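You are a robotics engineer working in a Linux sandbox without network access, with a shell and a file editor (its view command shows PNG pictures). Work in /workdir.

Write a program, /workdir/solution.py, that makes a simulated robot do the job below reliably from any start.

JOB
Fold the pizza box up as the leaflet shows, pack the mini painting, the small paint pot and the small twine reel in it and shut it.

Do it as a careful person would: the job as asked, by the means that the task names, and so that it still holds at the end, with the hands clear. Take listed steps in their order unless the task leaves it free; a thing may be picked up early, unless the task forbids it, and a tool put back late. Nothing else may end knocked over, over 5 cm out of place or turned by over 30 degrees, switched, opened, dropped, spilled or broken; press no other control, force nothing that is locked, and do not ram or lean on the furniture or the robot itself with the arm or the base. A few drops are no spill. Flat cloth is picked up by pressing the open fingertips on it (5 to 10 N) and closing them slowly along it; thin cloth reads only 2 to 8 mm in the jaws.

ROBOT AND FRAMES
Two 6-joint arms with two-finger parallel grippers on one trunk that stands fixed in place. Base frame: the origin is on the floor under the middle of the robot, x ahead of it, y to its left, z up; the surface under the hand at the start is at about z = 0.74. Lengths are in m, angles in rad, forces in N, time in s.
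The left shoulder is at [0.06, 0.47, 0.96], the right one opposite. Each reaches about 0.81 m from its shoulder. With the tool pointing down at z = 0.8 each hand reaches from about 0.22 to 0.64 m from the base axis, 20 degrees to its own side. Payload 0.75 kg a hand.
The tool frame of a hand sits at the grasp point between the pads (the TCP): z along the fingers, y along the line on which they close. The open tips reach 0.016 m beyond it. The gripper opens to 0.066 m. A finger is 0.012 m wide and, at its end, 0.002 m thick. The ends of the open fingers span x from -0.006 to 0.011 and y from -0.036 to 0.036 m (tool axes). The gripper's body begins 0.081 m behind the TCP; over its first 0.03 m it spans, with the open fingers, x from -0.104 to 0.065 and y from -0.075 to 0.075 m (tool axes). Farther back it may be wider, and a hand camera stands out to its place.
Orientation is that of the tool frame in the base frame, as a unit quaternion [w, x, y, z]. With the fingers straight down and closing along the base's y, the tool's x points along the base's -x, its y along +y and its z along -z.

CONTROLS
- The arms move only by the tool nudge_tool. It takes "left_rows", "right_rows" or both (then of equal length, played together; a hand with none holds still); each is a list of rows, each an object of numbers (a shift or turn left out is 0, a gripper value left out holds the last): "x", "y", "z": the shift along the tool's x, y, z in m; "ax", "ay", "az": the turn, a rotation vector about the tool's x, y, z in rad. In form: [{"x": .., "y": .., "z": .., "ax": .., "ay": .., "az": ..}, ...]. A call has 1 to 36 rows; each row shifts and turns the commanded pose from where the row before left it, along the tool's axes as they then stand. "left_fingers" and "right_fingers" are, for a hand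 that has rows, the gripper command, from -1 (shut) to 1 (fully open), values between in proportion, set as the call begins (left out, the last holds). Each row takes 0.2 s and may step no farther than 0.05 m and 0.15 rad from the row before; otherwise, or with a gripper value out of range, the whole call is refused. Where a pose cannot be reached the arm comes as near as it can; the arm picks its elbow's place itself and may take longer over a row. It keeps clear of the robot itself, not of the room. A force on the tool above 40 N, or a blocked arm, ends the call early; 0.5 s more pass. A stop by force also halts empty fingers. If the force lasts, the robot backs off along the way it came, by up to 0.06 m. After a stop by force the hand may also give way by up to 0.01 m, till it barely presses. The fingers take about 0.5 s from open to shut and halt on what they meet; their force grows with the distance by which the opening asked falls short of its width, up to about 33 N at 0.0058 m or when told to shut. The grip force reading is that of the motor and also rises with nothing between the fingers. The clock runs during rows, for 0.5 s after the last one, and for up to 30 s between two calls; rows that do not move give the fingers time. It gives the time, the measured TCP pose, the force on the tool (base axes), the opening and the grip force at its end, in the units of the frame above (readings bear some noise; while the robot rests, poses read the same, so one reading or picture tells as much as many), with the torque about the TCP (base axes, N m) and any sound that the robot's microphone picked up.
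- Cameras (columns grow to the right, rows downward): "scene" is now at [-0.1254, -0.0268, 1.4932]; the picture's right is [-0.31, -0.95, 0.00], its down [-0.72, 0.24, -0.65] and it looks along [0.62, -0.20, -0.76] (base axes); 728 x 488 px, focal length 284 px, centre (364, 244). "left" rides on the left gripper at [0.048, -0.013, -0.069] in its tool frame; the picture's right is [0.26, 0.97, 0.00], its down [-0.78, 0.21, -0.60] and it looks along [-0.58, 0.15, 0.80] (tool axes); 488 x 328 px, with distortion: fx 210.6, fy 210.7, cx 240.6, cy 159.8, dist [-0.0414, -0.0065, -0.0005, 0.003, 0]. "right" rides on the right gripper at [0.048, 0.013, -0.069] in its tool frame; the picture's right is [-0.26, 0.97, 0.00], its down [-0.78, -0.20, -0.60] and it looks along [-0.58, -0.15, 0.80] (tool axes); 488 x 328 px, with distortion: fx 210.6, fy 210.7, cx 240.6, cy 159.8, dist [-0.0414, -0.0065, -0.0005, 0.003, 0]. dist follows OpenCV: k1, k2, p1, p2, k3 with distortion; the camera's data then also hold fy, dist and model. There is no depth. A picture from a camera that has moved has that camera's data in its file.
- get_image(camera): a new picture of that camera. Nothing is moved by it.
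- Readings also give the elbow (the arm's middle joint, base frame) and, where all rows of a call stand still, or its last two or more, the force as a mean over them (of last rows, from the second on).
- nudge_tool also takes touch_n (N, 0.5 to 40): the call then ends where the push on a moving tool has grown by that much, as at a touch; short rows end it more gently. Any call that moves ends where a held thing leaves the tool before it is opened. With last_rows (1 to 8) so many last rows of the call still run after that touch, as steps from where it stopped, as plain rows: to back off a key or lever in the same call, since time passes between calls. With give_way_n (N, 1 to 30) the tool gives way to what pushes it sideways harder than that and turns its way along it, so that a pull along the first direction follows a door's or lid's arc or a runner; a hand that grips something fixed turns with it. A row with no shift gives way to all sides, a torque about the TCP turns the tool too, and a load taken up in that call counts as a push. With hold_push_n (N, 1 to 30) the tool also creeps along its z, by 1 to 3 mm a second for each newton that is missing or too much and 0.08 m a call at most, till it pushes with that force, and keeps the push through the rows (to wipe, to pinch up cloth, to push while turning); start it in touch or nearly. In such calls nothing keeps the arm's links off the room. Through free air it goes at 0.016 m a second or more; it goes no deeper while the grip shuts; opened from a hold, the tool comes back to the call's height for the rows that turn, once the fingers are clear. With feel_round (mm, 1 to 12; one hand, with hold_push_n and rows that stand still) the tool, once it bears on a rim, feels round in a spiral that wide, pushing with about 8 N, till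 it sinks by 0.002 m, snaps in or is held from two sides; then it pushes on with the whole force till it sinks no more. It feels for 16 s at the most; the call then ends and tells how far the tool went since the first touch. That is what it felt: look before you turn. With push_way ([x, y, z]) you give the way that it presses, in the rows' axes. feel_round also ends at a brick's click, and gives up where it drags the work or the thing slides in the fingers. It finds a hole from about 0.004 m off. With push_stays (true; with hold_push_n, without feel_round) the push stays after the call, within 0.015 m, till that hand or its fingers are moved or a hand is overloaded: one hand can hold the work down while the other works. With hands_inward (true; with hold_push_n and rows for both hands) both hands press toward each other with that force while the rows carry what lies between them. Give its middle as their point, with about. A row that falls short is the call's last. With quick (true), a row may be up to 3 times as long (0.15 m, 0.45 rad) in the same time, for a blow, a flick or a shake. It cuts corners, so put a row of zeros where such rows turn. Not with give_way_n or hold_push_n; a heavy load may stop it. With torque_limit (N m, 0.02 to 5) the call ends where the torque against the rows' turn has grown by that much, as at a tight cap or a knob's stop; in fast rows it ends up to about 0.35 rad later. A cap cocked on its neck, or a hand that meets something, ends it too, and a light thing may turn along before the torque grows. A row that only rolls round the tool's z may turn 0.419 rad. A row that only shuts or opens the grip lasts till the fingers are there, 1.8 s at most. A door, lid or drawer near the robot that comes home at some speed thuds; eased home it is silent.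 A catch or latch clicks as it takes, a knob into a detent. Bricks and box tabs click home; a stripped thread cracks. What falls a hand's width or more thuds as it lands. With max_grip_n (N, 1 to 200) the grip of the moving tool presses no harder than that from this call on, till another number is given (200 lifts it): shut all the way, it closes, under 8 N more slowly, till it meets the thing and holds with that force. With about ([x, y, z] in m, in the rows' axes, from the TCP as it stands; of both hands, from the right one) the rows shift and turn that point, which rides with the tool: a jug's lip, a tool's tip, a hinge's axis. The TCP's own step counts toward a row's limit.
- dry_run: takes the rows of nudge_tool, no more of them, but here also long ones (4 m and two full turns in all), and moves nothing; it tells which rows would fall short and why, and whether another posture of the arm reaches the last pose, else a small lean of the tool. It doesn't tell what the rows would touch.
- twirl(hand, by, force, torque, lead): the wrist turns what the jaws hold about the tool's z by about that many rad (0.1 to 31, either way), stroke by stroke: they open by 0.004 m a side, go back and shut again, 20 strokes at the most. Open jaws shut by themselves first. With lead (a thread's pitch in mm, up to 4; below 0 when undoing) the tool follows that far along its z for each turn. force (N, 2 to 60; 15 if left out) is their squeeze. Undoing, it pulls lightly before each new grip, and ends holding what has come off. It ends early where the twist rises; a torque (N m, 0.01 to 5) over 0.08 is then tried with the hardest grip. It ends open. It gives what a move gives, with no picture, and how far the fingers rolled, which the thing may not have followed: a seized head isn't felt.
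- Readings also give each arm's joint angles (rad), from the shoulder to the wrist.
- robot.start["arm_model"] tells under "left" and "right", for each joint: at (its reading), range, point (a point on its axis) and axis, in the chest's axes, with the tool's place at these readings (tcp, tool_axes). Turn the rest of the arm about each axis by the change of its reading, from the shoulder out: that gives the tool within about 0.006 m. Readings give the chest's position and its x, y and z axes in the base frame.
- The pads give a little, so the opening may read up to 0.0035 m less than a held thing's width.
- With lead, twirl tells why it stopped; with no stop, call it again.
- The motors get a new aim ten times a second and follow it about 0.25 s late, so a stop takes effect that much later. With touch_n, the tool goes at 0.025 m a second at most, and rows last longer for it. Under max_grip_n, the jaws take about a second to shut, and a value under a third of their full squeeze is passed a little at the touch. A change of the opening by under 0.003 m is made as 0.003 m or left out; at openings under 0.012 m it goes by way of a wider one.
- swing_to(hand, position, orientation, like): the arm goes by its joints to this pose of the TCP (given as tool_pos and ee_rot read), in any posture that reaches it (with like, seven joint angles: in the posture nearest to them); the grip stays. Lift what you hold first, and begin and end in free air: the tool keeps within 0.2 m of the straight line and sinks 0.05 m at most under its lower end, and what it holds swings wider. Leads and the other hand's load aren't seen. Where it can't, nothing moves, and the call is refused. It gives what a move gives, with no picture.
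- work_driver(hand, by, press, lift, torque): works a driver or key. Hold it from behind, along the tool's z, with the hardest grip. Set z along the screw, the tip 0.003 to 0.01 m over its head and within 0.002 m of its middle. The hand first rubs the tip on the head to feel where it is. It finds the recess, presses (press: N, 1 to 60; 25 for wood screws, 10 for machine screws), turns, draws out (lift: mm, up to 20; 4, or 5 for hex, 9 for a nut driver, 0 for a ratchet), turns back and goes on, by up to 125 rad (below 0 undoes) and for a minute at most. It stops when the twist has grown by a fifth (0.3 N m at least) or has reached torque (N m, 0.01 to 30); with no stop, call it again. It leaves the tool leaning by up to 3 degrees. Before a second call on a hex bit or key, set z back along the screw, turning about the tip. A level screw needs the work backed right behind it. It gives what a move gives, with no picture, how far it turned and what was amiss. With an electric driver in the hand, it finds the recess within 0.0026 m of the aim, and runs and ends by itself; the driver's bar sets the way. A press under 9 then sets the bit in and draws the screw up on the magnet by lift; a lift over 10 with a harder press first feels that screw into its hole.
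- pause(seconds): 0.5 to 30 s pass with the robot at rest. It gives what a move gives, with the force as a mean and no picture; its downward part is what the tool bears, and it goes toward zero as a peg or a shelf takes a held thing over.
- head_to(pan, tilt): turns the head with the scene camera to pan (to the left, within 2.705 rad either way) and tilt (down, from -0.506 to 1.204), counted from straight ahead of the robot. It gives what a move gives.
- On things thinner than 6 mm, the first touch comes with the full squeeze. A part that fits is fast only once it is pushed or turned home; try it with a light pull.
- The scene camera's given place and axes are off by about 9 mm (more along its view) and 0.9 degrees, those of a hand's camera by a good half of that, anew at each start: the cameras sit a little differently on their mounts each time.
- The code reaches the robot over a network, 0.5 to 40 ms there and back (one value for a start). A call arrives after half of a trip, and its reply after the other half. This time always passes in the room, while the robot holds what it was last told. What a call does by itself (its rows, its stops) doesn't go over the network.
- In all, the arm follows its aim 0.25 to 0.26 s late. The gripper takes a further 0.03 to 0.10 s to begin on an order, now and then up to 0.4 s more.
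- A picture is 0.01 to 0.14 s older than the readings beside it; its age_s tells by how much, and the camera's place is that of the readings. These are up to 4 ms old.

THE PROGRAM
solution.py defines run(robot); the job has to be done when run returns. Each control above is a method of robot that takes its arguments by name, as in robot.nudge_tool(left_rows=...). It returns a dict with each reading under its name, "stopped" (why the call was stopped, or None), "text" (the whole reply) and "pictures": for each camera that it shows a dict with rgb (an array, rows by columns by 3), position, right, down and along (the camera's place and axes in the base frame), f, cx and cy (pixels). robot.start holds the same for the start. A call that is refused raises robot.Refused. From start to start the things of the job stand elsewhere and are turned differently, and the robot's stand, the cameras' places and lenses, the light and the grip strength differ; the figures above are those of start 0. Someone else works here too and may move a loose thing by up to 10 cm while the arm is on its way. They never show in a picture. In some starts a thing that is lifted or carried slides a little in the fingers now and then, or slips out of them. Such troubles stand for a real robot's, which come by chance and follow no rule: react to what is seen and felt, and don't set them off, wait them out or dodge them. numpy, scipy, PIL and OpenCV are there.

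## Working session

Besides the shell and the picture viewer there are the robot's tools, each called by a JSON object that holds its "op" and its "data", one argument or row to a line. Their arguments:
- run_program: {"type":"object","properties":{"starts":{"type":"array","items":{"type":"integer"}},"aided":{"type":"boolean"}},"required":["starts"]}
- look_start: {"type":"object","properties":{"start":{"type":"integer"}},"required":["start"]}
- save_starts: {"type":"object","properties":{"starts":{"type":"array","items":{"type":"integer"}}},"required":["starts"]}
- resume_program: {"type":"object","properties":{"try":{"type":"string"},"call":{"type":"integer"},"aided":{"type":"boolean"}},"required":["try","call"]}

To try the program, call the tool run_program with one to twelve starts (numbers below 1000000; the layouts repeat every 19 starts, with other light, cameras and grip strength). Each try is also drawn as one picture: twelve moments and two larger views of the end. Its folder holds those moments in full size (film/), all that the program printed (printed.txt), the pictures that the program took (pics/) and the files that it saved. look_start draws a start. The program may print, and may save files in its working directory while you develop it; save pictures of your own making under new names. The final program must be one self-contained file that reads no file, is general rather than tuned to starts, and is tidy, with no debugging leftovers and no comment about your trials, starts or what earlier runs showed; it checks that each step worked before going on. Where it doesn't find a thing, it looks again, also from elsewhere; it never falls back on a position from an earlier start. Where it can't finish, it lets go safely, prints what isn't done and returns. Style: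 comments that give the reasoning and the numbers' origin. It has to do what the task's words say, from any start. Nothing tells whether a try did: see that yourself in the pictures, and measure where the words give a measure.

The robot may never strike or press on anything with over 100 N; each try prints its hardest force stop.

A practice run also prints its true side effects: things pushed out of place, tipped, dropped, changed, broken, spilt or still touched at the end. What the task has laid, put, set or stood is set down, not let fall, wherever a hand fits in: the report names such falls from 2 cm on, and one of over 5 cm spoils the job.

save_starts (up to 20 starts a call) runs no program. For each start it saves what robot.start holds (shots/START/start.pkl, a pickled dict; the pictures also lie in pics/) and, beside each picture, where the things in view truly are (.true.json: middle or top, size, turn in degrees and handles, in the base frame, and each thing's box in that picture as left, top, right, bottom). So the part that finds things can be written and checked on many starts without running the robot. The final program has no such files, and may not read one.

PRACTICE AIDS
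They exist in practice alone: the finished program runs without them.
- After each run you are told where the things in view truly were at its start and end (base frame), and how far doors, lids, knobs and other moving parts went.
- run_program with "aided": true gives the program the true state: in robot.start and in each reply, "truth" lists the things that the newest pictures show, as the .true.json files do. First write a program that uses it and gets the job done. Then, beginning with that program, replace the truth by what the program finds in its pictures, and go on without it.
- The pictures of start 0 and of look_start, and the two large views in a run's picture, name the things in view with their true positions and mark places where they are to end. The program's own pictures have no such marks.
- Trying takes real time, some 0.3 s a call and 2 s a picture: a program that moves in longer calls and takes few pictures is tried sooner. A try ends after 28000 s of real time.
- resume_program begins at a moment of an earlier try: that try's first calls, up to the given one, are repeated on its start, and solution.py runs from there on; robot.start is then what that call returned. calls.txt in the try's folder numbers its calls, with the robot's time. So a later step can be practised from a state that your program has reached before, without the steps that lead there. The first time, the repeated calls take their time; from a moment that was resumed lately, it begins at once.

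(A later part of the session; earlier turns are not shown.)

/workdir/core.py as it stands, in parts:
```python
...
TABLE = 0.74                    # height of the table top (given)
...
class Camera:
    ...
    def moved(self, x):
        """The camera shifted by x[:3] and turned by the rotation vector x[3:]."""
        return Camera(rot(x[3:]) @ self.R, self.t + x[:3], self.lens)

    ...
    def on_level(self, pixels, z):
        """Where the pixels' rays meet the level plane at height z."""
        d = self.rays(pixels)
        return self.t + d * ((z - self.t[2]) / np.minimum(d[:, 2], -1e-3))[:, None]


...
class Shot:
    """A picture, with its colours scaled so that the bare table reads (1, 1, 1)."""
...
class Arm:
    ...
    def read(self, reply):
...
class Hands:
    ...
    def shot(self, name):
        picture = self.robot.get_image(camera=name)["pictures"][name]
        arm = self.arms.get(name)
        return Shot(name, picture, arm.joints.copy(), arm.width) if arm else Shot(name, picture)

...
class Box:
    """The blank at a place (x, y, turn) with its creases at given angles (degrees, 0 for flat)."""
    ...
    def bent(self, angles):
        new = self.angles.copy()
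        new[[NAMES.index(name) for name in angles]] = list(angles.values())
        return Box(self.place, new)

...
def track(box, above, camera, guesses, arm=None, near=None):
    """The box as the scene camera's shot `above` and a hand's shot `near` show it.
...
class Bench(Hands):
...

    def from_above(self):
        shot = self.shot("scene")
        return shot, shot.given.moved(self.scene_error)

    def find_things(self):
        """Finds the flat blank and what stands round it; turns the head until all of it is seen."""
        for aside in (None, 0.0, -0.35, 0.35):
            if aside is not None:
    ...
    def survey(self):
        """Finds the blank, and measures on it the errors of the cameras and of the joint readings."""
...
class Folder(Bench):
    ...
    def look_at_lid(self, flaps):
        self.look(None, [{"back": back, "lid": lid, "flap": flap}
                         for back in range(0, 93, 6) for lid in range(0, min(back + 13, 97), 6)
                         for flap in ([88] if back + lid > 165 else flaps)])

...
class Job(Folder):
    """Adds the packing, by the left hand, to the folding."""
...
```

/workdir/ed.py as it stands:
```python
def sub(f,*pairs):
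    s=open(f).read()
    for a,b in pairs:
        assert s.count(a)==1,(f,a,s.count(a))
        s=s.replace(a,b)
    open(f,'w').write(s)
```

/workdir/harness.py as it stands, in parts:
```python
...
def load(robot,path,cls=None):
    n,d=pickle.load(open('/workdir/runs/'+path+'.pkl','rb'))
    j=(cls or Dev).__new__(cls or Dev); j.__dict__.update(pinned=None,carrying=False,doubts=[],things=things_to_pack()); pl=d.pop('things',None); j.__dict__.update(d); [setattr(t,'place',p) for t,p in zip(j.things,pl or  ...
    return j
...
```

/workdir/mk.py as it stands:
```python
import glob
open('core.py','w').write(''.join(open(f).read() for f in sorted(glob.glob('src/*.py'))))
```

View /workdir/tmp/z.png

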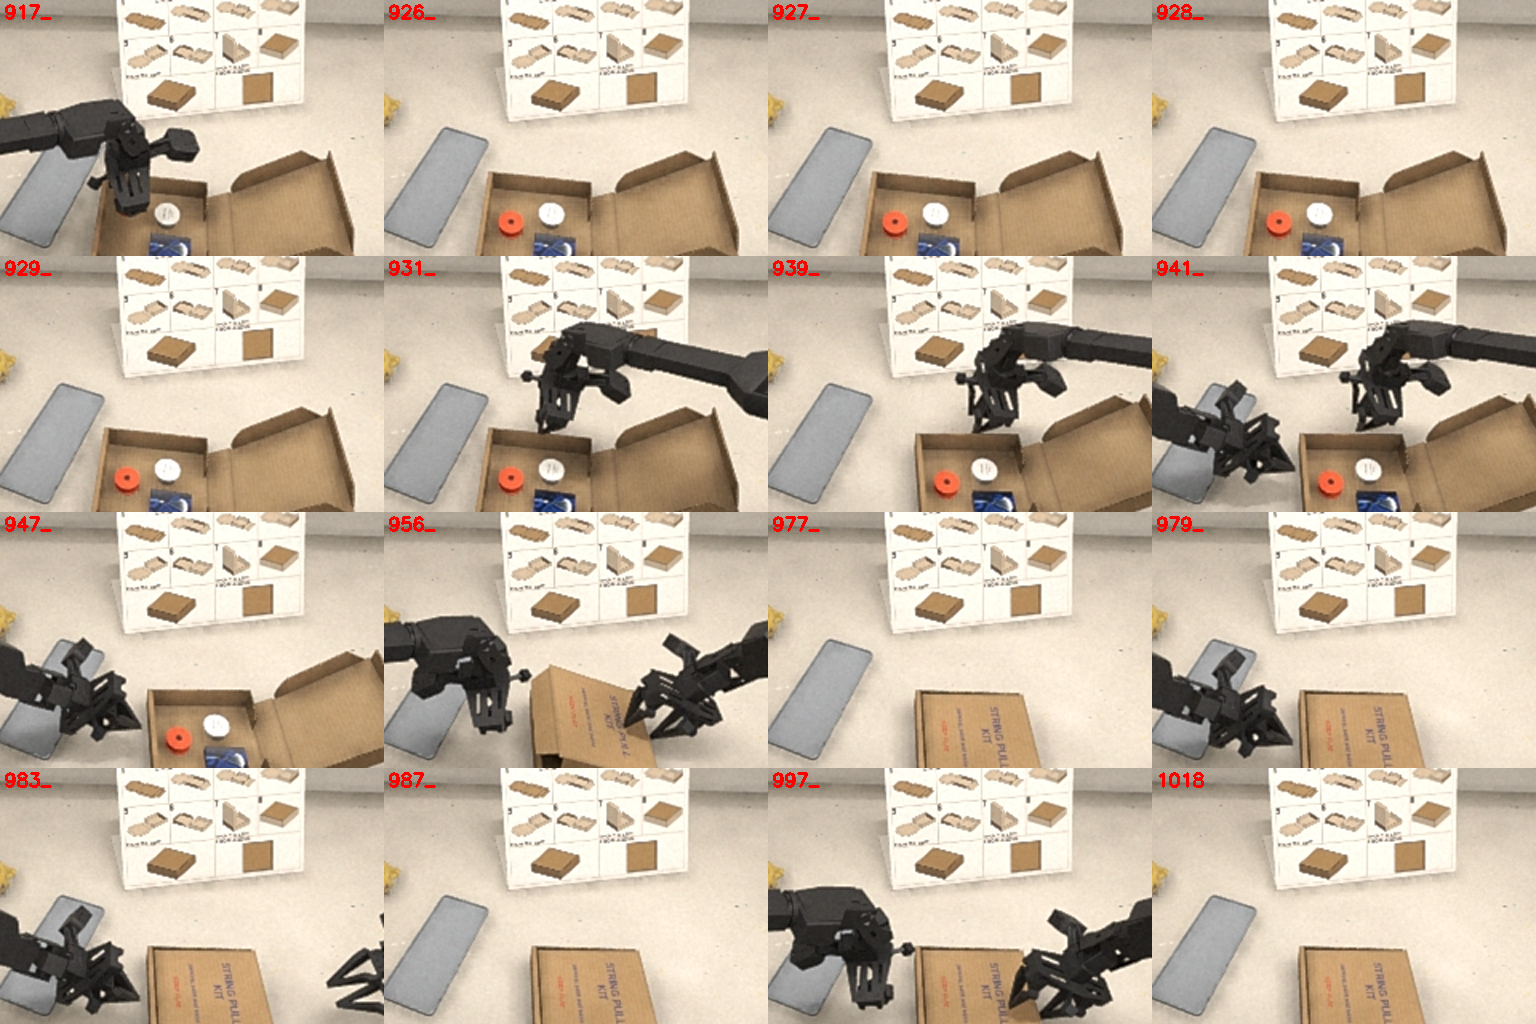

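```bash
cd /workdir && cat > lidest2.py <<'E'
import sys,glob,json,pickle,cv2,numpy as np,os,subprocess
from core import *
def pic(f):
    p=json.load(open(f[:-4]+'.json')); p['rgb']=cv2.imread(f)[...,::-1].copy(); return p
EARS={s+e:88 for s in('far','near') for e in(' front ear',' back ear')}
A={'far side':87,'near side':87,**EARS,'front':90,'top':81,'inner':98,'far wing':90,'near wing':90,'flap':52,'back':90,'lid':70}
run='172_start1348'
if not os.path.exists(f'runs/{run}/survey.pkl'): subprocess.run(['python3','rebuild.py',run],stdout=subprocess.DEVNULL)
d=pickle.load(open(f'runs/{run}/survey.pkl','rb'))[1]
G=[{"back": back, "lid": lid, "flap": flap} for back in range(0, 93, 6) for lid in range(0, min(back + 13, 97), 6) for flap in ([88] if back + lid > 165 else (10,35,60))]
G2=[g for g in G if g['back']+g['lid']>165]
for n in (977,987,1018):
  for pl in ([0.346,-0.154,0.017],[0.349,-0.16,0.0]):
    sh=Shot('scene',pic(f'runs/{run}/pics/{n}_scene.png')); cam=sh.given.moved(d['scene_error'])
    for g in (G,G2):
        o,_,share=track(Box(pl).bent(A),sh,cam,g)
        print(n,len(g),np.round(o.place*[1e3,1e3,57.3]),'back %.1f lid %.1f sum %.1f flap %.0f share %.2f'%(o['back'],o['lid'],o['back']+o['lid'],o['flap'],share),flush=True)
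E
time python3 lidest2.py; grep -n "^def find_box" -A48 core.py
```

```text
977 485 [ 313. -155.    0.] back 87.3 lid 69.0 sum 156.3 flap 34 share 0.65
977 8 [ 313. -154.    1.] back 86.2 lid 75.7 sum 161.9 flap 85 share 0.56
977 485 [ 313. -155.    0.] back 87.3 lid 69.0 sum 156.3 flap 34 share 0.65
977 8 [ 313. -155.    1.] back 87.2 lid 96.0 sum 183.2 flap 88 share 0.60
987 485 [ 313. -155.    0.] back 87.2 lid 69.1 sum 156.3 flap 34 share 0.67
987 8 [ 313. -152.    0.] back 83.0 lid 77.6 sum 160.6 flap 83 share 0.59
987 485 [ 313. -155.    0.] back 87.3 lid 69.1 sum 156.3 flap 34 share 0.67
987 8 [ 313. -154.    1.] back 86.2 lid 75.3 sum 161.5 flap 84 share 0.57
1018 485 [ 313. -155.    0.] back 87.6 lid 68.6 sum 156.2 flap 35 share 0.67
1018 8 [ 313. -154.    1.] back 86.2 lid 75.5 sum 161.7 flap 85 share 0.57
1018 485 [ 313. -155.    0.] back 87.5 lid 68.7 sum 156.3 flap 34 share 0.67
1018 8 [ 346. -154.    1.] back 87.3 lid 89.1 sum 176.4 flap 87 share 0.61
667:def find_box(shot, camera, states, turns, reach):
668-    """Rough place of the box within `reach` m, by matching its outline on a top view; also the fit.
669-
670-    states are boxes at the place expected, folded in each way that it may be."""
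671-    cell, half, box = 0.004, 115, states[0]
672-    steps = np.arange(-reach - 0.4, reach + 0.4, cell)
673-    xs, ys = box.place[0] + steps, box.place[1] + steps
674-    votes = card_votes(level_view(shot.rgb, camera, xs, ys, TABLE + CARD))
675-    corners = np.vstack(OUTLINES), np.repeat(np.arange(len(NAMES)), [len(each) for each in OUTLINES])
676-    shapes = {}
677-    for turn in box.place[2] + np.radians(turns):
678-        bands = []
679-        for state in states:
680-            points = Box([*box.place[:2], turn], state.angles).points(*corners)
681-            shadow = camera.on_level(camera.project(points), TABLE + CARD) - box.origin
682-            shape = drawn([shadow[corners[1] == k] for k in range(len(NAMES))], cell, half)
683-            bands.append(ringed(shape, 3) - cv2.erode(shape, disc(3)))
684-        shapes[turn] = np.where(np.ptp(bands, axis=0) == 0, bands[0], 0)    # only what all states share
685-    place, fit = best_match(votes, xs, ys, shapes)
686-    return Box(place, box.angles), fit
687-
688-
689-def edge_frames(camera, points, ahead):
690-    """Pixels of edge points, with each edge's direction and normal in the picture."""
691-    at = camera.project(points)
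692-    tangent = unit(camera.project(ahead) - at)
693-    return at, tangent, np.column_stack([tangent[:, 1], -tangent[:, 0]])
694-
695-
696-class Matches:
697-    """The box's edges as found in a shot, within `reach` px of where the camera should see them."""
698-
699-    def __init__(self, shot, camera, box, reach, panels=ALL_PANELS):
700-        parts = [self.borders(shot, camera, box, reach, panels)]
701-        if shot.name != "scene" and reach <= 8:         # creases are faint: trust them only when close
702-            parts.append(self.creases(shot, camera, box, reach, panels))
703-        flat, owners, pixels, normals, heights, stakes = (np.concatenate(part) for part in zip(*parts))
704-        found = heights > 0.06
705-        self.flat, self.owners = flat[found], owners[found]
706-        self.pixels, self.normals = pixels[found], normals[found]
707-        self.stakes, self.missed = stakes[found], stakes[~found].sum()  # what it counts if an edge is not there
708-
709-    @staticmethod
710-    def in_view(shot, camera, box, samples, panels):
711-        flat, step, owners = (column[panels[samples[2]]] for column in samples)
712-        points = box.points(flat, owners)
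713-        seen = shot.shows(camera.project(points)) & (camera.depth(points) > 0.03)
714-        return flat[seen], owners[seen], points[seen], box.points(flat + step, owners)[seen]
715-
real	0m47.295s
user	0m47.756s
sys	0m0.308s
```

```bash
cd /workdir && python3 - <<'E'
import glob,re
for f in sorted(glob.glob('runs/*/printed.txt')):
    t=open(f).read()
    a=re.search(r'after (\d+) s: the packing',t); b=re.search(r'after (\d+) s: shutting',t)
    s=int(f.split('start')[1].split('/')[0])
    if a and (not b or int(b[1])-int(a[1])>115 or s%19==18): print(f,s%19,b and int(b[1])-int(a[1]))
E
grep -n "^def card_votes" -A14 core.py; grep -n "^def covered" -A14 core.py; grep -n "^class Shot" -A32 core.py; grep -n "card_votes\|find_box(\|track(" core.py; grep -n "^class Room" -A62 core.py; ls runs/*/look_*.pkl | wc -l
```

```text
runs/117_start193/printed.txt 3 None
runs/117_start206/printed.txt 16 None
runs/117_start208/printed.txt 18 87
runs/133_start588/printed.txt 18 88
runs/133_start778/printed.txt 18 90
runs/152_start1158/printed.txt 18 91
runs/152_start1177/printed.txt 18 92
runs/152_start1196/printed.txt 18 91
runs/172_start1348/printed.txt 18 192
651:def card_votes(rgb):
652-    """1 where a picture shows card and -1 where it shows something else; dark or unseen spots abstain."""
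653-    light, tint = rgb.mean(-1), tint_of(rgb)
654-    card = (light > 0.2) & (tint > CARD_TINT) & (tint < 0.33) & (rgb[..., 1] < 0.94 * rgb[..., 0])
655-    return card.astype(float) - ((light > 0.5) & (tint < 0.05))
656-
657-
658-def covered(votes, camera, box):
659-    """The sum of the votes in the box's silhouette."""
660-    mask = np.zeros(votes.shape, np.uint8)
661-    for k, outline in enumerate(OUTLINES):
662-        corners = camera.project(box.points(outline, [k] * len(outline)))
663-        cv2.fillPoly(mask, [np.round(corners * 16).astype(np.int32)], 1, shift=4)
664-    return votes[mask > 0].sum()
665-
658:def covered(votes, camera, box):
659-    """The sum of the votes in the box's silhouette."""
660-    mask = np.zeros(votes.shape, np.uint8)
661-    for k, outline in enumerate(OUTLINES):
662-        corners = camera.project(box.points(outline, [k] * len(outline)))
663-        cv2.fillPoly(mask, [np.round(corners * 16).astype(np.int32)], 1, shift=4)
664-    return votes[mask > 0].sum()
665-
666-
667-def find_box(shot, camera, states, turns, reach):
668-    """Rough place of the box within `reach` m, by matching its outline on a top view; also the fit.
669-
670-    states are boxes at the place expected, folded in each way that it may be."""
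671-    cell, half, box = 0.004, 115, states[0]
672-    steps = np.arange(-reach - 0.4, reach + 0.4, cell)
184:class Shot:
185-    """A picture, with its colours scaled so that the bare table reads (1, 1, 1)."""
186-
187-    def __init__(self, name, picture, joints=None, width=None):
188-        self.name, self.joints, self.width = name, joints, width
189-        self.given = Camera.of(picture)
190-        raw = np.asarray(picture["rgb"], np.float32)
191-        self.rgb = raw / self.table_colour(raw)
192-        smooth = cv2.GaussianBlur(self.rgb, (0, 0), 0.65)
193-        self.light = smooth.mean(-1)    # table 1, card 0.8 and less in shade, robot under 0.4
194-        self.tint = tint_of(smooth)     # card 0.15 to 0.25, table and robot 0, tray -0.08
195-
196-    def table_colour(self, raw):
197-        # Of the bright pixels that look onto the work area, the table's are the least brown
198-        # ones but for the bluish tray, which is darker.
199-        rows, cols = np.mgrid[2:raw.shape[0]:6, 2:raw.shape[1]:6].reshape(2, -1)
200-        spots = self.given.on_level(np.column_stack([cols, rows]), TABLE)
201-        seen = raw[rows, cols]
202-        near = (spots[:, 0] > 0.15) & (spots[:, 0] < 0.75) & (np.abs(spots[:, 1] + 0.1) < 0.6)
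203-        seen = seen[near] if near.sum() > 100 else seen
204-        seen = seen[seen.mean(1) > 0.7 * np.percentile(seen.mean(1), 90)]
205-        brown = np.log((seen[:, 0] + 1) / (seen[:, 2] + 1))
206-        return np.median(seen[brown < np.percentile(brown, 10) + 0.12], 0) + 1
207-
208-    def shows(self, pixels, margin=4):
209-        rows, cols = self.light.shape
210-        return ((pixels > margin) & (pixels < np.array([cols, rows]) - 1 - margin)).all(-1)
211-
212-
213-def tint_of(rgb):
214-    """How much redder than blue a colour is, whatever the light on it."""
215-    return (rgb[..., 0] - rgb[..., 2]) / (rgb[..., 0] + rgb[..., 2] + 0.1)
216-
651:def card_votes(rgb):
667:def find_box(shot, camera, states, turns, reach):
674:    votes = card_votes(level_view(shot.rgb, camera, xs, ys, TABLE + CARD))
850:def track(box, above, camera, guesses, arm=None, near=None):
860:    votes = card_votes(above.rgb) / 8
914:    fit = fit_at(find_box(above, camera, states, turns, 0.12)[0].place)
916:        again, _ = find_box(above, camera, [Box(box.place, fit.box.angles)], turns, 0.12)
1087:            self.box, fit = find_box(above, above.given, [Box([0.4, -0.1, 0])], np.arange(-60, 61, 2), 0.35)
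1162:            box, play, share = track(self.box, above, camera, self.doubts, arm, arm and self.shot(arm.name))
1889:        box, _, share = track(self.box, *self.from_above(), guesses)
957:class Room:
958-    """What the hands and the box have to keep clear of, from a scene picture without the arms."""
959-
960-    CELL = 0.003
961-    XS, YS = np.arange(0.1, 0.95, CELL), np.arange(-0.9, 0.7, CELL)
962-
963-    def __init__(self, shot, camera, box):
964-        view = level_view(shot.rgb, camera, self.XS, self.YS, TABLE + 0.008)
965-        light, tint = view.mean(-1), tint_of(view)
966-        # The tray is bluish grey; whatever else is not bare table may be a thing on it.
967-        bare = (np.abs(tint) < 0.04) & (light > 0.78)
968-        votes = ((tint < -0.035) & (light > 0.52) & (light < 0.85)) - 1.0 * bare
969-        tray, fit = best_match(votes, self.XS, self.YS,
970-                               turned_shapes([rectangle(TRAY)], range(-90, 90, 2), self.CELL, 4))
971-        self.tray = tray if fit > 0.45 else None
972-        self.leaflet = self.find_leaflet(level_view(shot.rgb, camera, self.XS, self.YS, FIGURES_AT))
973-
974-        # The table, or what is seen of it, ends at the first row or column with no bare spot.
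975-        ends = (bare[:, np.abs(self.YS - box.place[1]) < 0.5].mean(1) < 0.08) & (self.XS < box.place[0])
976-        self.near_edge = self.XS[np.flatnonzero(ends).max(initial=0)]
977-        ends = ((light > 0.75)[np.abs(self.XS - 0.4) < 0.12].mean(0) < 0.3) & (self.YS < box.place[1] - 0.3)
978-        self.right_edge = self.YS[np.flatnonzero(ends).max(initial=0)]
979-
980-    def find_leaflet(self, view):
981-        """The middle of the leaflet's foot and its turn, from the two brown spots most like its pictures."""
982-        _, _, sizes, middles = cv2.connectedComponentsWithStats((tint_of(view) > 0.12).astype(np.uint8))
983-        spots = middles[:, ::-1] * self.CELL + [self.XS[0], self.YS[0]]
984-        scales = np.sqrt(sizes[:, 4] / FIGURE_AREA) * self.CELL
985-        apart = FIGURES[0] - FIGURES[1]
986-        # Until they are measured, the camera's errors may scale the view by over a tenth, but all of it alike.
987-        place, least = None, 0.15
988-        for left, right in itertools.permutations(np.flatnonzero(np.abs(scales - 1) < 0.3), 2):
989-            way = spots[left] - spots[right]
990-            turn = wrap(np.arctan2(*way[::-1]) - np.arctan2(*apart[::-1]))
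991-            unlike = np.ptp([scales[left], scales[right], np.linalg.norm(way) / np.linalg.norm(apart)])
992-            if unlike < least and abs(turn) < 0.8:
993-                place, least = np.r_[spots[left] - rot_z(turn)[:2, :2] @ FIGURES[0], turn], unlike
994-        return place
995-
996-    def on_table(self, points):
997-        return np.minimum(points[..., 0] - self.near_edge, points[..., 1] - self.right_edge)
998-
999-    @staticmethod
1000-    def from_plate(points):
1001-        z = points[..., 2]      # the flat card passes under it
1002-        return np.where(z > TABLE + 0.012, np.maximum(points[..., 0] - PLATE_FRONT, z - PLATE_TOP), 1.0)
1003-
1004-    def room_at(self, points, tray=True):
1005-        """How far points are from the base plate, the tray and the leaflet (below 0 inside)."""
1006-        z = points[..., 2]
1007-        tray = np.maximum((np.abs(local(points, self.tray)) - TRAY).max(-1), z - TRAY_TOP) if tray else 1.0
1008-        behind, aside = np.moveaxis(local(points, self.leaflet), -1, 0)
1009-        leaflet = np.maximum((z - TABLE) * sind(LEAFLET_LEAN) - behind * cosd(LEAFLET_LEAN),
1010-                             np.maximum(np.abs(aside) - LEAFLET_HALF, z - LEAFLET_TOP))
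1011-        return np.minimum(self.from_plate(points), np.minimum(tray, leaflet))
1012-
1013-
1014-# ---------------------------------------------------------------- working on the box
1015-
1016-PARK = {"left": np.array([0.28, 0.50, 1.03]), "right": np.array([0.28, -0.55, 1.03])}  # out of the scene's view
1017-HOVER = 80              # mm from the table to the fingertips, between two moves; the walls are 51 high
1018-EASE_AS_LENGTH = 0.06   # m of room that count as much as 1 rad of a joint's ease
1019-ROOMY, AMPLE = 0.008, 0.022     # room with which the box is left where it is, and beyond which more is no gain
3639
```

```bash
cd /workdir && cat > lidest3.py <<'E'
import sys,glob,json,pickle,cv2,numpy as np,os,subprocess
from core import *
def pic(f):
    p=json.load(open(f[:-4]+'.json')); p['rgb']=cv2.imread(f)[...,::-1].copy(); return p
EARS={s+e:88 for s in('far','near') for e in(' front ear',' back ear')}
A={'far side':87,'near side':87,**EARS,'front':90,'top':81,'inner':98,'far wing':90,'near wing':90,'flap':52,'back':90,'lid':70}
G=[{"back": back, "lid": lid, "flap": flap} for back in range(0, 93, 6) for lid in range(0, min(back + 13, 97), 6) for flap in ([88] if back + lid > 165 else (10,35,60))]
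def hide(sh,cam,edge):
    rows,cols=np.indices(sh.light.shape)
    near=cam.on_level(np.column_stack([cols.ravel(),rows.ravel()]),TABLE)[:,0].reshape(rows.shape)<edge
    near&=rows>100
    sh.rgb[near]=sh.light[near]=0.15; sh.tint[near]=0
for run,ns,pl in eval(sys.argv[1]):
  if not os.path.exists(f'runs/{run}/survey.pkl'): subprocess.run(['python3','rebuild.py',run],stdout=subprocess.DEVNULL)
  d=pickle.load(open(f'runs/{run}/survey.pkl','rb'))[1]
  print(run,'edge',d['room'].near_edge)
  for n in ns or [int(sorted(glob.glob(f'runs/{run}/pics/*_scene.png'),key=lambda s:int(s.split('/')[-1].split('_')[0]))[-1].split('/')[-1].split('_')[0])]:
    for m in (0,1):
        sh=Shot('scene',pic(f'runs/{run}/pics/{n}_scene.png')); cam=sh.given.moved(d['scene_error'])
        if m: hide(sh,cam,d['room'].near_edge)
        o,_,share=track(Box(pl).bent(A),sh,cam,G)
        print(run,n,m,np.round(o.place*[1e3,1e3,57.3]),'back %.1f lid %.1f sum %.1f flap %.0f share %.2f'%(o['back'],o['lid'],o['back']+o['lid'],o['flap'],share),flush=True)
        if m and n==977:
            im=(sh.rgb[...,::-1]*200).clip(0,255).astype(np.uint8); cv2.imwrite('tmp/z.png',cv2.resize(im[230:420,300:540],None,fx=4,fy=4))
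E
export OMP_NUM_THREADS=1 OPENBLAS_NUM_THREADS=1; time (python3 lidest3.py "[('172_start1348',(977,987,1018),[0.346,-0.154,0.017]),('170_start1335',(),[0.307,-0.071,0.14]),('170_start1330',(),[0.303,-0.187,-0.1]),('170_start1334',(),[0.354,-0.131,-0.07])]" & python3 lidest3.py "[('152_start1158',(),[0.346,-0.154,0.017]),('152_start1177',(),[0.346,-0.154,0.017]),('152_start1196',(),[0.346,-0.154,0.017])]"; wait)
```

```text
172_start1348 edge 0.24700000000000014
172_start1348 977 0 [ 313. -155.    0.] back 87.3 lid 69.0 sum 156.3 flap 34 share 0.65
152_start1158 edge 0.24700000000000014
152_start1158 1010 0 [ 319. -150.   -3.] back 85.2 lid 97.1 sum 182.3 flap 88 share 0.64
172_start1348 977 1 [ 345. -154.    1.] back 87.3 lid 89.1 sum 176.4 flap 93 share 0.69
152_start1158 1010 1 [ 333. -149.   -3.] back 83.5 lid 92.0 sum 175.5 flap 87 share 0.83
172_start1348 987 0 [ 313. -155.    0.] back 87.2 lid 69.1 sum 156.3 flap 34 share 0.67
152_start1177 edge 0.24700000000000014
152_start1177 980 0 [ 349. -156.    2.] back 87.3 lid 96.0 sum 183.3 flap 88 share 0.71
172_start1348 987 1 [ 346. -154.    1.] back 87.2 lid 89.2 sum 176.5 flap 88 share 0.72
152_start1177 980 1 [ 349. -156.    3.] back 87.3 lid 96.0 sum 183.3 flap 88 share 0.74
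172_start1348 1018 0 [ 313. -155.    0.] back 87.6 lid 68.6 sum 156.2 flap 35 share 0.67
172_start1348 1018 1 [ 346. -154.    1.] back 87.3 lid 89.2 sum 176.4 flap 87 share 0.69
170_start1335 edge 0.2110000000000001
170_start1335 985 0 [309. -73.   7.] back 84.5 lid 90.2 sum 174.7 flap 73 share 0.82
152_start1196 edge 0.24700000000000014
152_start1196 935 0 [ 315. -141.   -0.] back 84.5 lid 97.2 sum 181.6 flap 88 share 0.59
170_start1335 985 1 [309. -73.   7.] back 84.5 lid 90.2 sum 174.7 flap 73 share 0.82
152_start1196 935 1 [ 339. -140.   -1.] back 82.8 lid 93.8 sum 176.6 flap 88 share 0.80
170_start1330 edge 0.2140000000000001
170_start1330 1027 0 [ 303. -187.   -7.] back 84.1 lid 92.8 sum 176.9 flap 93 share 0.88
170_start1330 1027 1 [ 303. -187.   -7.] back 83.7 lid 93.1 sum 176.8 flap 90 share 0.87
170_start1334 edge 0.2170000000000001
170_start1334 987 0 [ 356. -130.   -4.] back 86.1 lid 85.7 sum 171.8 flap 92 share 0.90
170_start1334 987 1 [ 356. -130.   -4.] back 86.1 lid 85.7 sum 171.8 flap 92 share 0.90
real	0m52.314s
user	1m36.347s
sys	0m0.845s
```

```bash
cd /workdir && grep -ln "def from_above\|def shows" src/* && grep -n "def on_level" -A10 core.py && cat > tmp/e.py <<'E'
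import sys,glob; sys.path.insert(0,'/workdir')
from ed import sub
def where(t): return [f for f in glob.glob('src/*.py') if t in open(f).read()][0]
sub(where('def shows'),('''    def shows(self, pixels, margin=4):''','''    def darken_before(self, camera, x):
        """Makes what shows nearer to the robot than x, at the table's height, as dark as the robot."""
        pixels = np.indices(self.light.shape)[::-1].reshape(2, -1).T
        near = (camera.on_level(pixels, TABLE)[:, 0] < x).reshape(self.light.shape)
        self.rgb[near], self.light[near], self.tint[near] = 0.15, 0.15, 0.0

    def shows(self, pixels, margin=4):'''))
sub(where('def from_above'),('''        shot = self.shot("scene")
        return shot, shot.given.moved(self.scene_error)
''','''        shot = self.shot("scene")
        camera = shot.given.moved(self.scene_error)
        if self.box["back"] > 80:       # the table's brown edge would pass for a wall of the shut box
            shot.darken_before(camera, self.room.near_edge)
        return shot, camera
'''))
E
python3 tmp/e.py && python3 mk.py && awk 'length>120' core.py | wc -l && cat > tmp/t.py <<'E'
import sys; sys.path.insert(0,'/workdir')
import json,pickle,cv2,time,warnings
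warnings.simplefilter('error')
from core import *
def pic(f):
    p=json.load(open(f[:-4]+'.json')); p['rgb']=cv2.imread(f)[...,::-1].copy(); return p
EARS={s+e:88 for s in('far','near') for e in(' front ear',' back ear')}
A={'far side':87,'near side':87,**EARS,'front':90,'top':81,'inner':98,'far wing':90,'near wing':90,'flap':52,'back':90,'lid':70}
j=Job.__new__(Job); j.__dict__.update(pickle.load(open('runs/172_start1348/survey.pkl','rb'))[1])
j.box=Box([0.346,-0.154,0.017]).bent(A); j.shot=lambda n:Shot('scene',pic('runs/172_start1348/pics/977_scene.png'))
t=time.process_time(); j.from_above(); print(time.process_time()-t)
warnings.simplefilter('ignore')
j.look_at_lid((10,35,60)); print(j.box.place,j.box['back'],j.box['lid'])
E
python3 tmp/t.py && cp core.py solution.py && cp core.py old/core_173.py
```

```text
src/a_base.py
src/e_job.py
136:    def on_level(self, pixels, z):
137-        """Where the pixels' rays meet the level plane at height z."""
138-        d = self.rays(pixels)
139-        return self.t + d * ((z - self.t[2]) / np.minimum(d[:, 2], -1e-3))[:, None]
140-
141-
142-def level_view(image, camera, xs, ys, z):
143-    """The picture resampled on the grid xs (rows) by ys (columns) at height z; NaN off the picture."""
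144-    X, Y = np.meshgrid(xs, ys, indexing="ij")
145-    at = camera.project(np.stack([X, Y, np.full_like(X, z)], -1)).astype(np.float32)
146-    return cv2.remap(image.astype(np.float32), at[..., 0], at[..., 1], cv2.INTER_LINEAR,
0
0.06709835099999995
[ 0.34536801 -0.15431752  0.01789387] 87.28115198925526 89.13586090496443
Exception ignored in: <_io.FileIO name='runs/172_start1348/survey.pkl' mode='rb' closefd=True>
Traceback (most recent call last):
  File "/workdir/tmp/t.py", line 9, in <module>
    j=Job.__new__(Job); j.__dict__.update(pickle.load(open('runs/172_start1348/survey.pkl','rb'))[1])
ResourceWarning: unclosed file <_io.BufferedReader name='runs/172_start1348/survey.pkl'>
Exception ignored in: <_io.FileIO name='runs/172_start1348/pics/977_scene.json' mode='rb' closefd=True>
Traceback (most recent call last):
  File "/workdir/tmp/t.py", line 6, in pic
    p=json.load(open(f[:-4]+'.json')); p['rgb']=cv2.imread(f)[...,::-1].copy(); return p
ResourceWarning: unclosed file <_io.TextIOWrapper name='runs/172_start1348/pics/977_scene.json' mode='r' encoding='UTF-8'>
```

{"op": "run_program", "data": {
  "starts": [1523,1524,1525,1526,1527,1528,1529,1530,1531,1532,1538,1557]
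}}

```text
start 1523: the program ran to its end; ended at 1302 s after 941 calls; force stops 2, the hardest at 40 N; side effects: none; picture: runs/173_start1523/film.png
truly, at the start (base frame, m): pizza box middle [0.418, -0.153, 0.741], turned -171.0 degrees; mini painting middle [0.332, 0.159, 0.752], turned 97.0 degrees; pizza box inside top [0.418, -0.154, 0.743], turned -171.0 degrees; small paint pot middle [0.421, 0.169, 0.754], turned 97.0 degrees; small twine reel middle [0.499, 0.178, 0.754], turned 97.0 degrees; kit tray middle [0.411, 0.168, 0.745], turned 97.0 degrees; pizza box right side middle [0.304, -0.171, 0.741], turned to 0.0 degrees (shut 90.0, open 0.0); pizza box right front ear middle [0.285, -0.05, 0.741], turned to -0.0 degrees (shut 90.0, open 0.0); pizza box front wall middle [0.399, -0.033, 0.741], turned to -0.0 degrees (shut 90.0, open 0.0); pizza box wall top middle [0.395, -0.006, 0.741], turned to -0.0 degrees (shut 90.0, open 0.0); pizza box inner wall middle [0.391, 0.02, 0.741], turned to 0.0 degrees (shut 90.0, open 0.0); pizza box right back ear middle [0.323, -0.289, 0.741], turned to 0.0 degrees (shut 90.0, open 0.0); pizza box back wall middle [0.437, -0.272, 0.741], turned to -0.0 degrees (shut 90.0, open 0.0); pizza box left side middle [0.532, -0.135, 0.741], turned to 0.0 degrees (shut 90.0, open 0.0); pizza box left front ear middle [0.513, -0.014, 0.741], turned to -0.0 degrees (shut 90.0, open 0.0); yellow t-shirt middle [0.565, 0.406, 0.762], its own corners (two of the hem, then the upper outer ends) [[0.615, 0.429, 0.743], [0.561, 0.4, 0.742], [0.532, 0.467, 0.741], [0.609, 0.29, 0.741]], the middle of its top edge [0.519, 0.37, 0.742], 22% lying open
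truly, at the end (base frame, m): pizza box middle [0.349, -0.153, 0.741], turned 178.0 degrees; mini painting middle [0.318, -0.186, 0.751], turned 178.0 degrees; pizza box inside top [0.349, -0.155, 0.743], turned 178.0 degrees; small paint pot middle [0.384, -0.178, 0.753], turned 50.0 degrees; small twine reel middle [0.361, -0.109, 0.753], turned 65.0 degrees; yellow t-shirt middle [0.565, 0.406, 0.762], its own corners (two of the hem, then the upper outer ends) [[0.615, 0.429, 0.743], [0.561, 0.4, 0.742], [0.532, 0.467, 0.741], [0.609, 0.29, 0.741]], the middle of its top edge [0.519, 0.37, 0.742], 22% lying open; pizza box back wall middle [0.346, -0.25, 0.766], turned to 87.6 degrees (shut 90.0, open 0.0); pizza box right back ear middle [0.282, -0.244, 0.766], turned to 89.6 degrees (shut 90.0, open 0.0); pizza box left back ear middle [0.411, -0.248, 0.766], turned to 89.6 degrees (shut 90.0, open 0.0)
truly, parts that move: pizza box right side turns from 90 (shut) to 0 (open) degrees: 0 at the start, 0 to 149.6 on the way, 89.6 at the end; pizza box right front ear turns from 90 (shut) to 0 (open) degrees: -0 at the start, -29 to 167.2 on the way, 89.6 at the end; pizza box front wall turns from 90 (shut) to 0 (open) degrees: -0 at the start, -0.9 to 91.3 on the way, 89.5 at the end; pizza box wall top turns from 90 (shut) to 0 (open) degrees: -0 at the start, -0.2 to 97.3 on the way, 81.2 at the end; pizza box inner wall turns from 90 (shut) to 0 (open) degrees: 0 at the start, -0.1 to 110 on the way, 97.8 at the end; pizza box right back ear turns from 90 (shut) to 0 (open) degrees: 0 at the start, -29.1 to 172 on the way, 89.6 at the end; pizza box back wall turns from 90 (shut) to 0 (open) degrees: -0 at the start, -0.6 to 90.6 on the way, 87.6 at the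 end; pizza box left side turns from 90 (shut) to 0 (open) degrees: 0 at the start, 0 to 151.2 on the way, 89.6 at the end
Done after 85 s: finding the blank
Done after 241 s: the far side wall
Done after 390 s: the near side wall
Done after 449 s: the near back ear
Done after 484 s: the far back ear
Done after 544 s: the far front ear
Done after 601 s: the near front ear
Done after 649 s: the front wall
Done after 713 s: the inner wall
Done after 826 s: the far wing
Done after 940 s: the near wing
Done after 1019 s: the flap
Done after 1108 s: the back wall
Done after 1217 s: the packing
Done after 1302 s: shutting the lid
The box is folded, packed and shut.

start 1524: the program ran to its end; ended at 1201 s after 850 calls; force stops 1, the hardest at 40 N; side effects: none; picture: runs/173_start1524/film.png
truly, at the start (base frame, m): pizza box middle [0.349, -0.105, 0.741], turned -168.0 degrees; mini painting middle [0.441, 0.211, 0.752], turned -85.0 degrees; pizza box inside top [0.349, -0.107, 0.743], turned -168.0 degrees; small paint pot middle [0.351, 0.203, 0.754], turned -85.0 degrees; small twine reel middle [0.273, 0.196, 0.754], turned -85.0 degrees; kit tray middle [0.361, 0.204, 0.745], turned -85.0 degrees; pizza box right side middle [0.236, -0.129, 0.741], turned to 0.0 degrees (shut 90.0, open 0.0); pizza box inner wall middle [0.314, 0.066, 0.741], turned to 0.0 degrees (shut 90.0, open 0.0); pizza box front wall middle [0.325, 0.013, 0.741], turned to -0.0 degrees (shut 90.0, open 0.0); pizza box right front ear middle [0.211, -0.009, 0.741], turned to -0.0 degrees (shut 90.0, open 0.0); pizza box wall top middle [0.319, 0.04, 0.741], turned to -0.0 degrees (shut 90.0, open 0.0); pizza box left front ear middle [0.437, 0.038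, 0.741], turned to -0.0 degrees (shut 90.0, open 0.0); pizza box left side middle [0.462, -0.082, 0.741], turned to 0.0 degrees (shut 90.0, open 0.0); pizza box right back ear middle [0.26, -0.246, 0.741], turned to 0.0 degrees (shut 90.0, open 0.0); pizza box back wall middle [0.373, -0.223, 0.741], turned to -0.0 degrees (shut 90.0, open 0.0); pizza box left back ear middle [0.486, -0.199, 0.741], turned to 0.0 degrees (shut 90.0, open 0.0)
truly, at the end (base frame, m): pizza box middle [0.347, -0.12, 0.741], turned 177.0 degrees; mini painting middle [0.312, -0.151, 0.751], turned 176.0 degrees; pizza box inside top [0.346, -0.122, 0.743], turned 177.0 degrees; small paint pot middle [0.381, -0.148, 0.753], turned 33.0 degrees; small twine reel middle [0.357, -0.078, 0.753], turned 48.0 degrees; yellow t-shirt middle [0.515, 0.455, 0.762], its own corners (two of the hem, then the upper outer ends) [[0.566, 0.478, 0.743], [0.511, 0.449, 0.742], [0.483, 0.517, 0.741], [0.559, 0.34, 0.741]], the middle of its top edge [0.47, 0.42, 0.742], 22% lying open; kit tray middle [0.361, 0.204, 0.745], turned -85.0 degrees; pizza box back wall middle [0.341, -0.218, 0.766], turned to 87.5 degrees (shut 90.0, open 0.0); pizza box right back ear middle [0.276, -0.21, 0.766], turned to 89.7 degrees (shut 90.0, open 0.0); pizza box left back ear middle [0.406, -0.217, 0.766], turned to 89.5 degrees (shut 90.0, open 0.0)
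truly, parts that move: pizza box right side turns from 90 (shut) to 0 (open) degrees: 0 at the start, 0 to 148.1 on the way, 89.6 at the end; pizza box inner wall turns from 90 (shut) to 0 (open) degrees: 0 at the start, 0 to 110.6 on the way, 99.5 at the end; pizza box front wall turns from 90 (shut) to 0 (open) degrees: -0 at the start, -0.3 to 90.7 on the way, 89.5 at the end; pizza box right front ear turns from 90 (shut) to 0 (open) degrees: -0 at the start, -32.9 to 166.1 on the way, 89.6 at the end; pizza box wall top turns from 90 (shut) to 0 (open) degrees: -0 at the start, -0.2 to 97.3 on the way, 79.5 at the end; pizza box left front ear turns from 90 (shut) to 0 (open) degrees: -0 at the start, -29 to 166.9 on the way, 89.6 at the end; pizza box left side turns from 90 (shut) to 0 (open) degrees: 0 at the start, 0 to 149.1 on the way, 89.6 at the end; pizza box right back ear turns from 90 (shut) to 0 (open) degrees: 0 at the start, -33.1 to 172 on the way, 89.7 at the end
Done after 87 s: finding the blank
Done after 184 s: the far side wall
Done after 304 s: the near side wall
Done after 361 s: the near back ear
Done after 396 s: the far back ear
Done after 455 s: the far front ear
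Done after 513 s: the near front ear
Done after 541 s: the front wall
Done after 605 s: the inner wall
Done after 721 s: the far wing
Done after 831 s: the near wing
Done after 915 s: the flap
Done after 1006 s: the back wall
Done after 1116 s: the packing
Done after 1201 s: shutting the lid
The box is folded, packed and shut.

start 1525: the program ran to its end; ended at 1305 s after 931 calls; force stops 2, the hardest at 40 N; side effects: none; picture: runs/173_start1525/film.png
truly, at the start (base frame, m): pizza box middle [0.293, -0.195, 0.741], turned 177.0 degrees; mini painting middle [0.38, 0.159, 0.752], turned 73.0 degrees; pizza box inside top [0.293, -0.196, 0.743], turned 177.0 degrees; small paint pot middle [0.466, 0.133, 0.754], turned 73.0 degrees; small twine reel middle [0.541, 0.111, 0.754], turned 73.0 degrees; kit tray middle [0.457, 0.136, 0.745], turned 73.0 degrees; yellow t-shirt middle [0.465, 0.405, 0.762], its own corners (two of the hem, then the upper outer ends) [[0.516, 0.428, 0.743], [0.461, 0.399, 0.742], [0.433, 0.467, 0.741], [0.509, 0.29, 0.741]], the middle of its top edge [0.42, 0.37, 0.742], 22% lying open; pizza box front wall middle [0.299, -0.074, 0.741], turned to -0.0 degrees (shut 90.0, open 0.0); pizza box inner wall middle [0.302, -0.02, 0.741], turned to 0.0 degrees (shut 90.0, open 0.0); pizza box wall top middle [0.3, -0.047, 0.741], turned to -0.0 degrees (shut 90.0, open 0.0); pizza box right front ear middle [0.184, -0.067, 0.741], turned to -0.0 degrees (shut 90.0, open 0.0); pizza box right side middle [0.178, -0.189, 0.741], turned to 0.0 degrees (shut 90.0, open 0.0); pizza box left front ear middle [0.414, -0.078, 0.741], turned to -0.0 degrees (shut 90.0, open 0.0); pizza box left side middle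 [0.409, -0.2, 0.741], turned to 0.0 degrees (shut 90.0, open 0.0); pizza box back wall middle [0.287, -0.315, 0.741], turned to -0.0 degrees (shut 90.0, open 0.0); pizza box right back ear middle [0.172, -0.309, 0.741], turned to 0.0 degrees (shut 90.0, open 0.0)
truly, at the end (base frame, m): pizza box middle [0.328, -0.025, 0.741], turned -175.0 degrees; mini painting middle [0.302, -0.06, 0.751], turned 4.0 degrees; pizza box inside top [0.328, -0.027, 0.743], turned -175.0 degrees; small paint pot middle [0.366, -0.046, 0.753], turned 138.0 degrees; small twine reel middle [0.335, 0.023, 0.753], turned 180.0 degrees; yellow t-shirt middle [0.465, 0.405, 0.762], its own corners (two of the hem, then the upper outer ends) [[0.516, 0.428, 0.743], [0.461, 0.399, 0.742], [0.433, 0.467, 0.741], [0.509, 0.29, 0.741]], the middle of its top edge [0.42, 0.37, 0.742], 22% lying open
truly, parts that move: pizza box front wall turns from 90 (shut) to 0 (open) degrees: -0 at the start, -1.3 to 90.7 on the way, 89.5 at the end; pizza box inner wall turns from 90 (shut) to 0 (open) degrees: 0 at the start, 0 to 110.2 on the way, 97.3 at the end; pizza box wall top turns from 90 (shut) to 0 (open) degrees: -0 at the start, -0.2 to 97.1 on the way, 81.7 at the end; pizza box right front ear turns from 90 (shut) to 0 (open) degrees: -0 at the start, -56.4 to 164 on the way, 89.6 at the end; pizza box right side turns from 90 (shut) to 0 (open) degrees: 0 at the start, 0 to 156 on the way, 89.7 at the end; pizza box left front ear turns from 90 (shut) to 0 (open) degrees: -0 at the start, -38.5 to 165.9 on the way, 89.6 at the end; pizza box left side turns from 90 (shut) to 0 (open) degrees: 0 at the start, 0 to 150.9 on the way, 89.5 at the end; pizza box back wall turns from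 90 (shut) to 0 (open) degrees: -0 at the start, -0.6 to 90.6 on the way, 88.4 at the end
Done after 87 s: finding the blank
Done after 222 s: the far side wall
Done after 364 s: the near side wall
Done after 414 s: the near back ear
Done after 469 s: the far back ear
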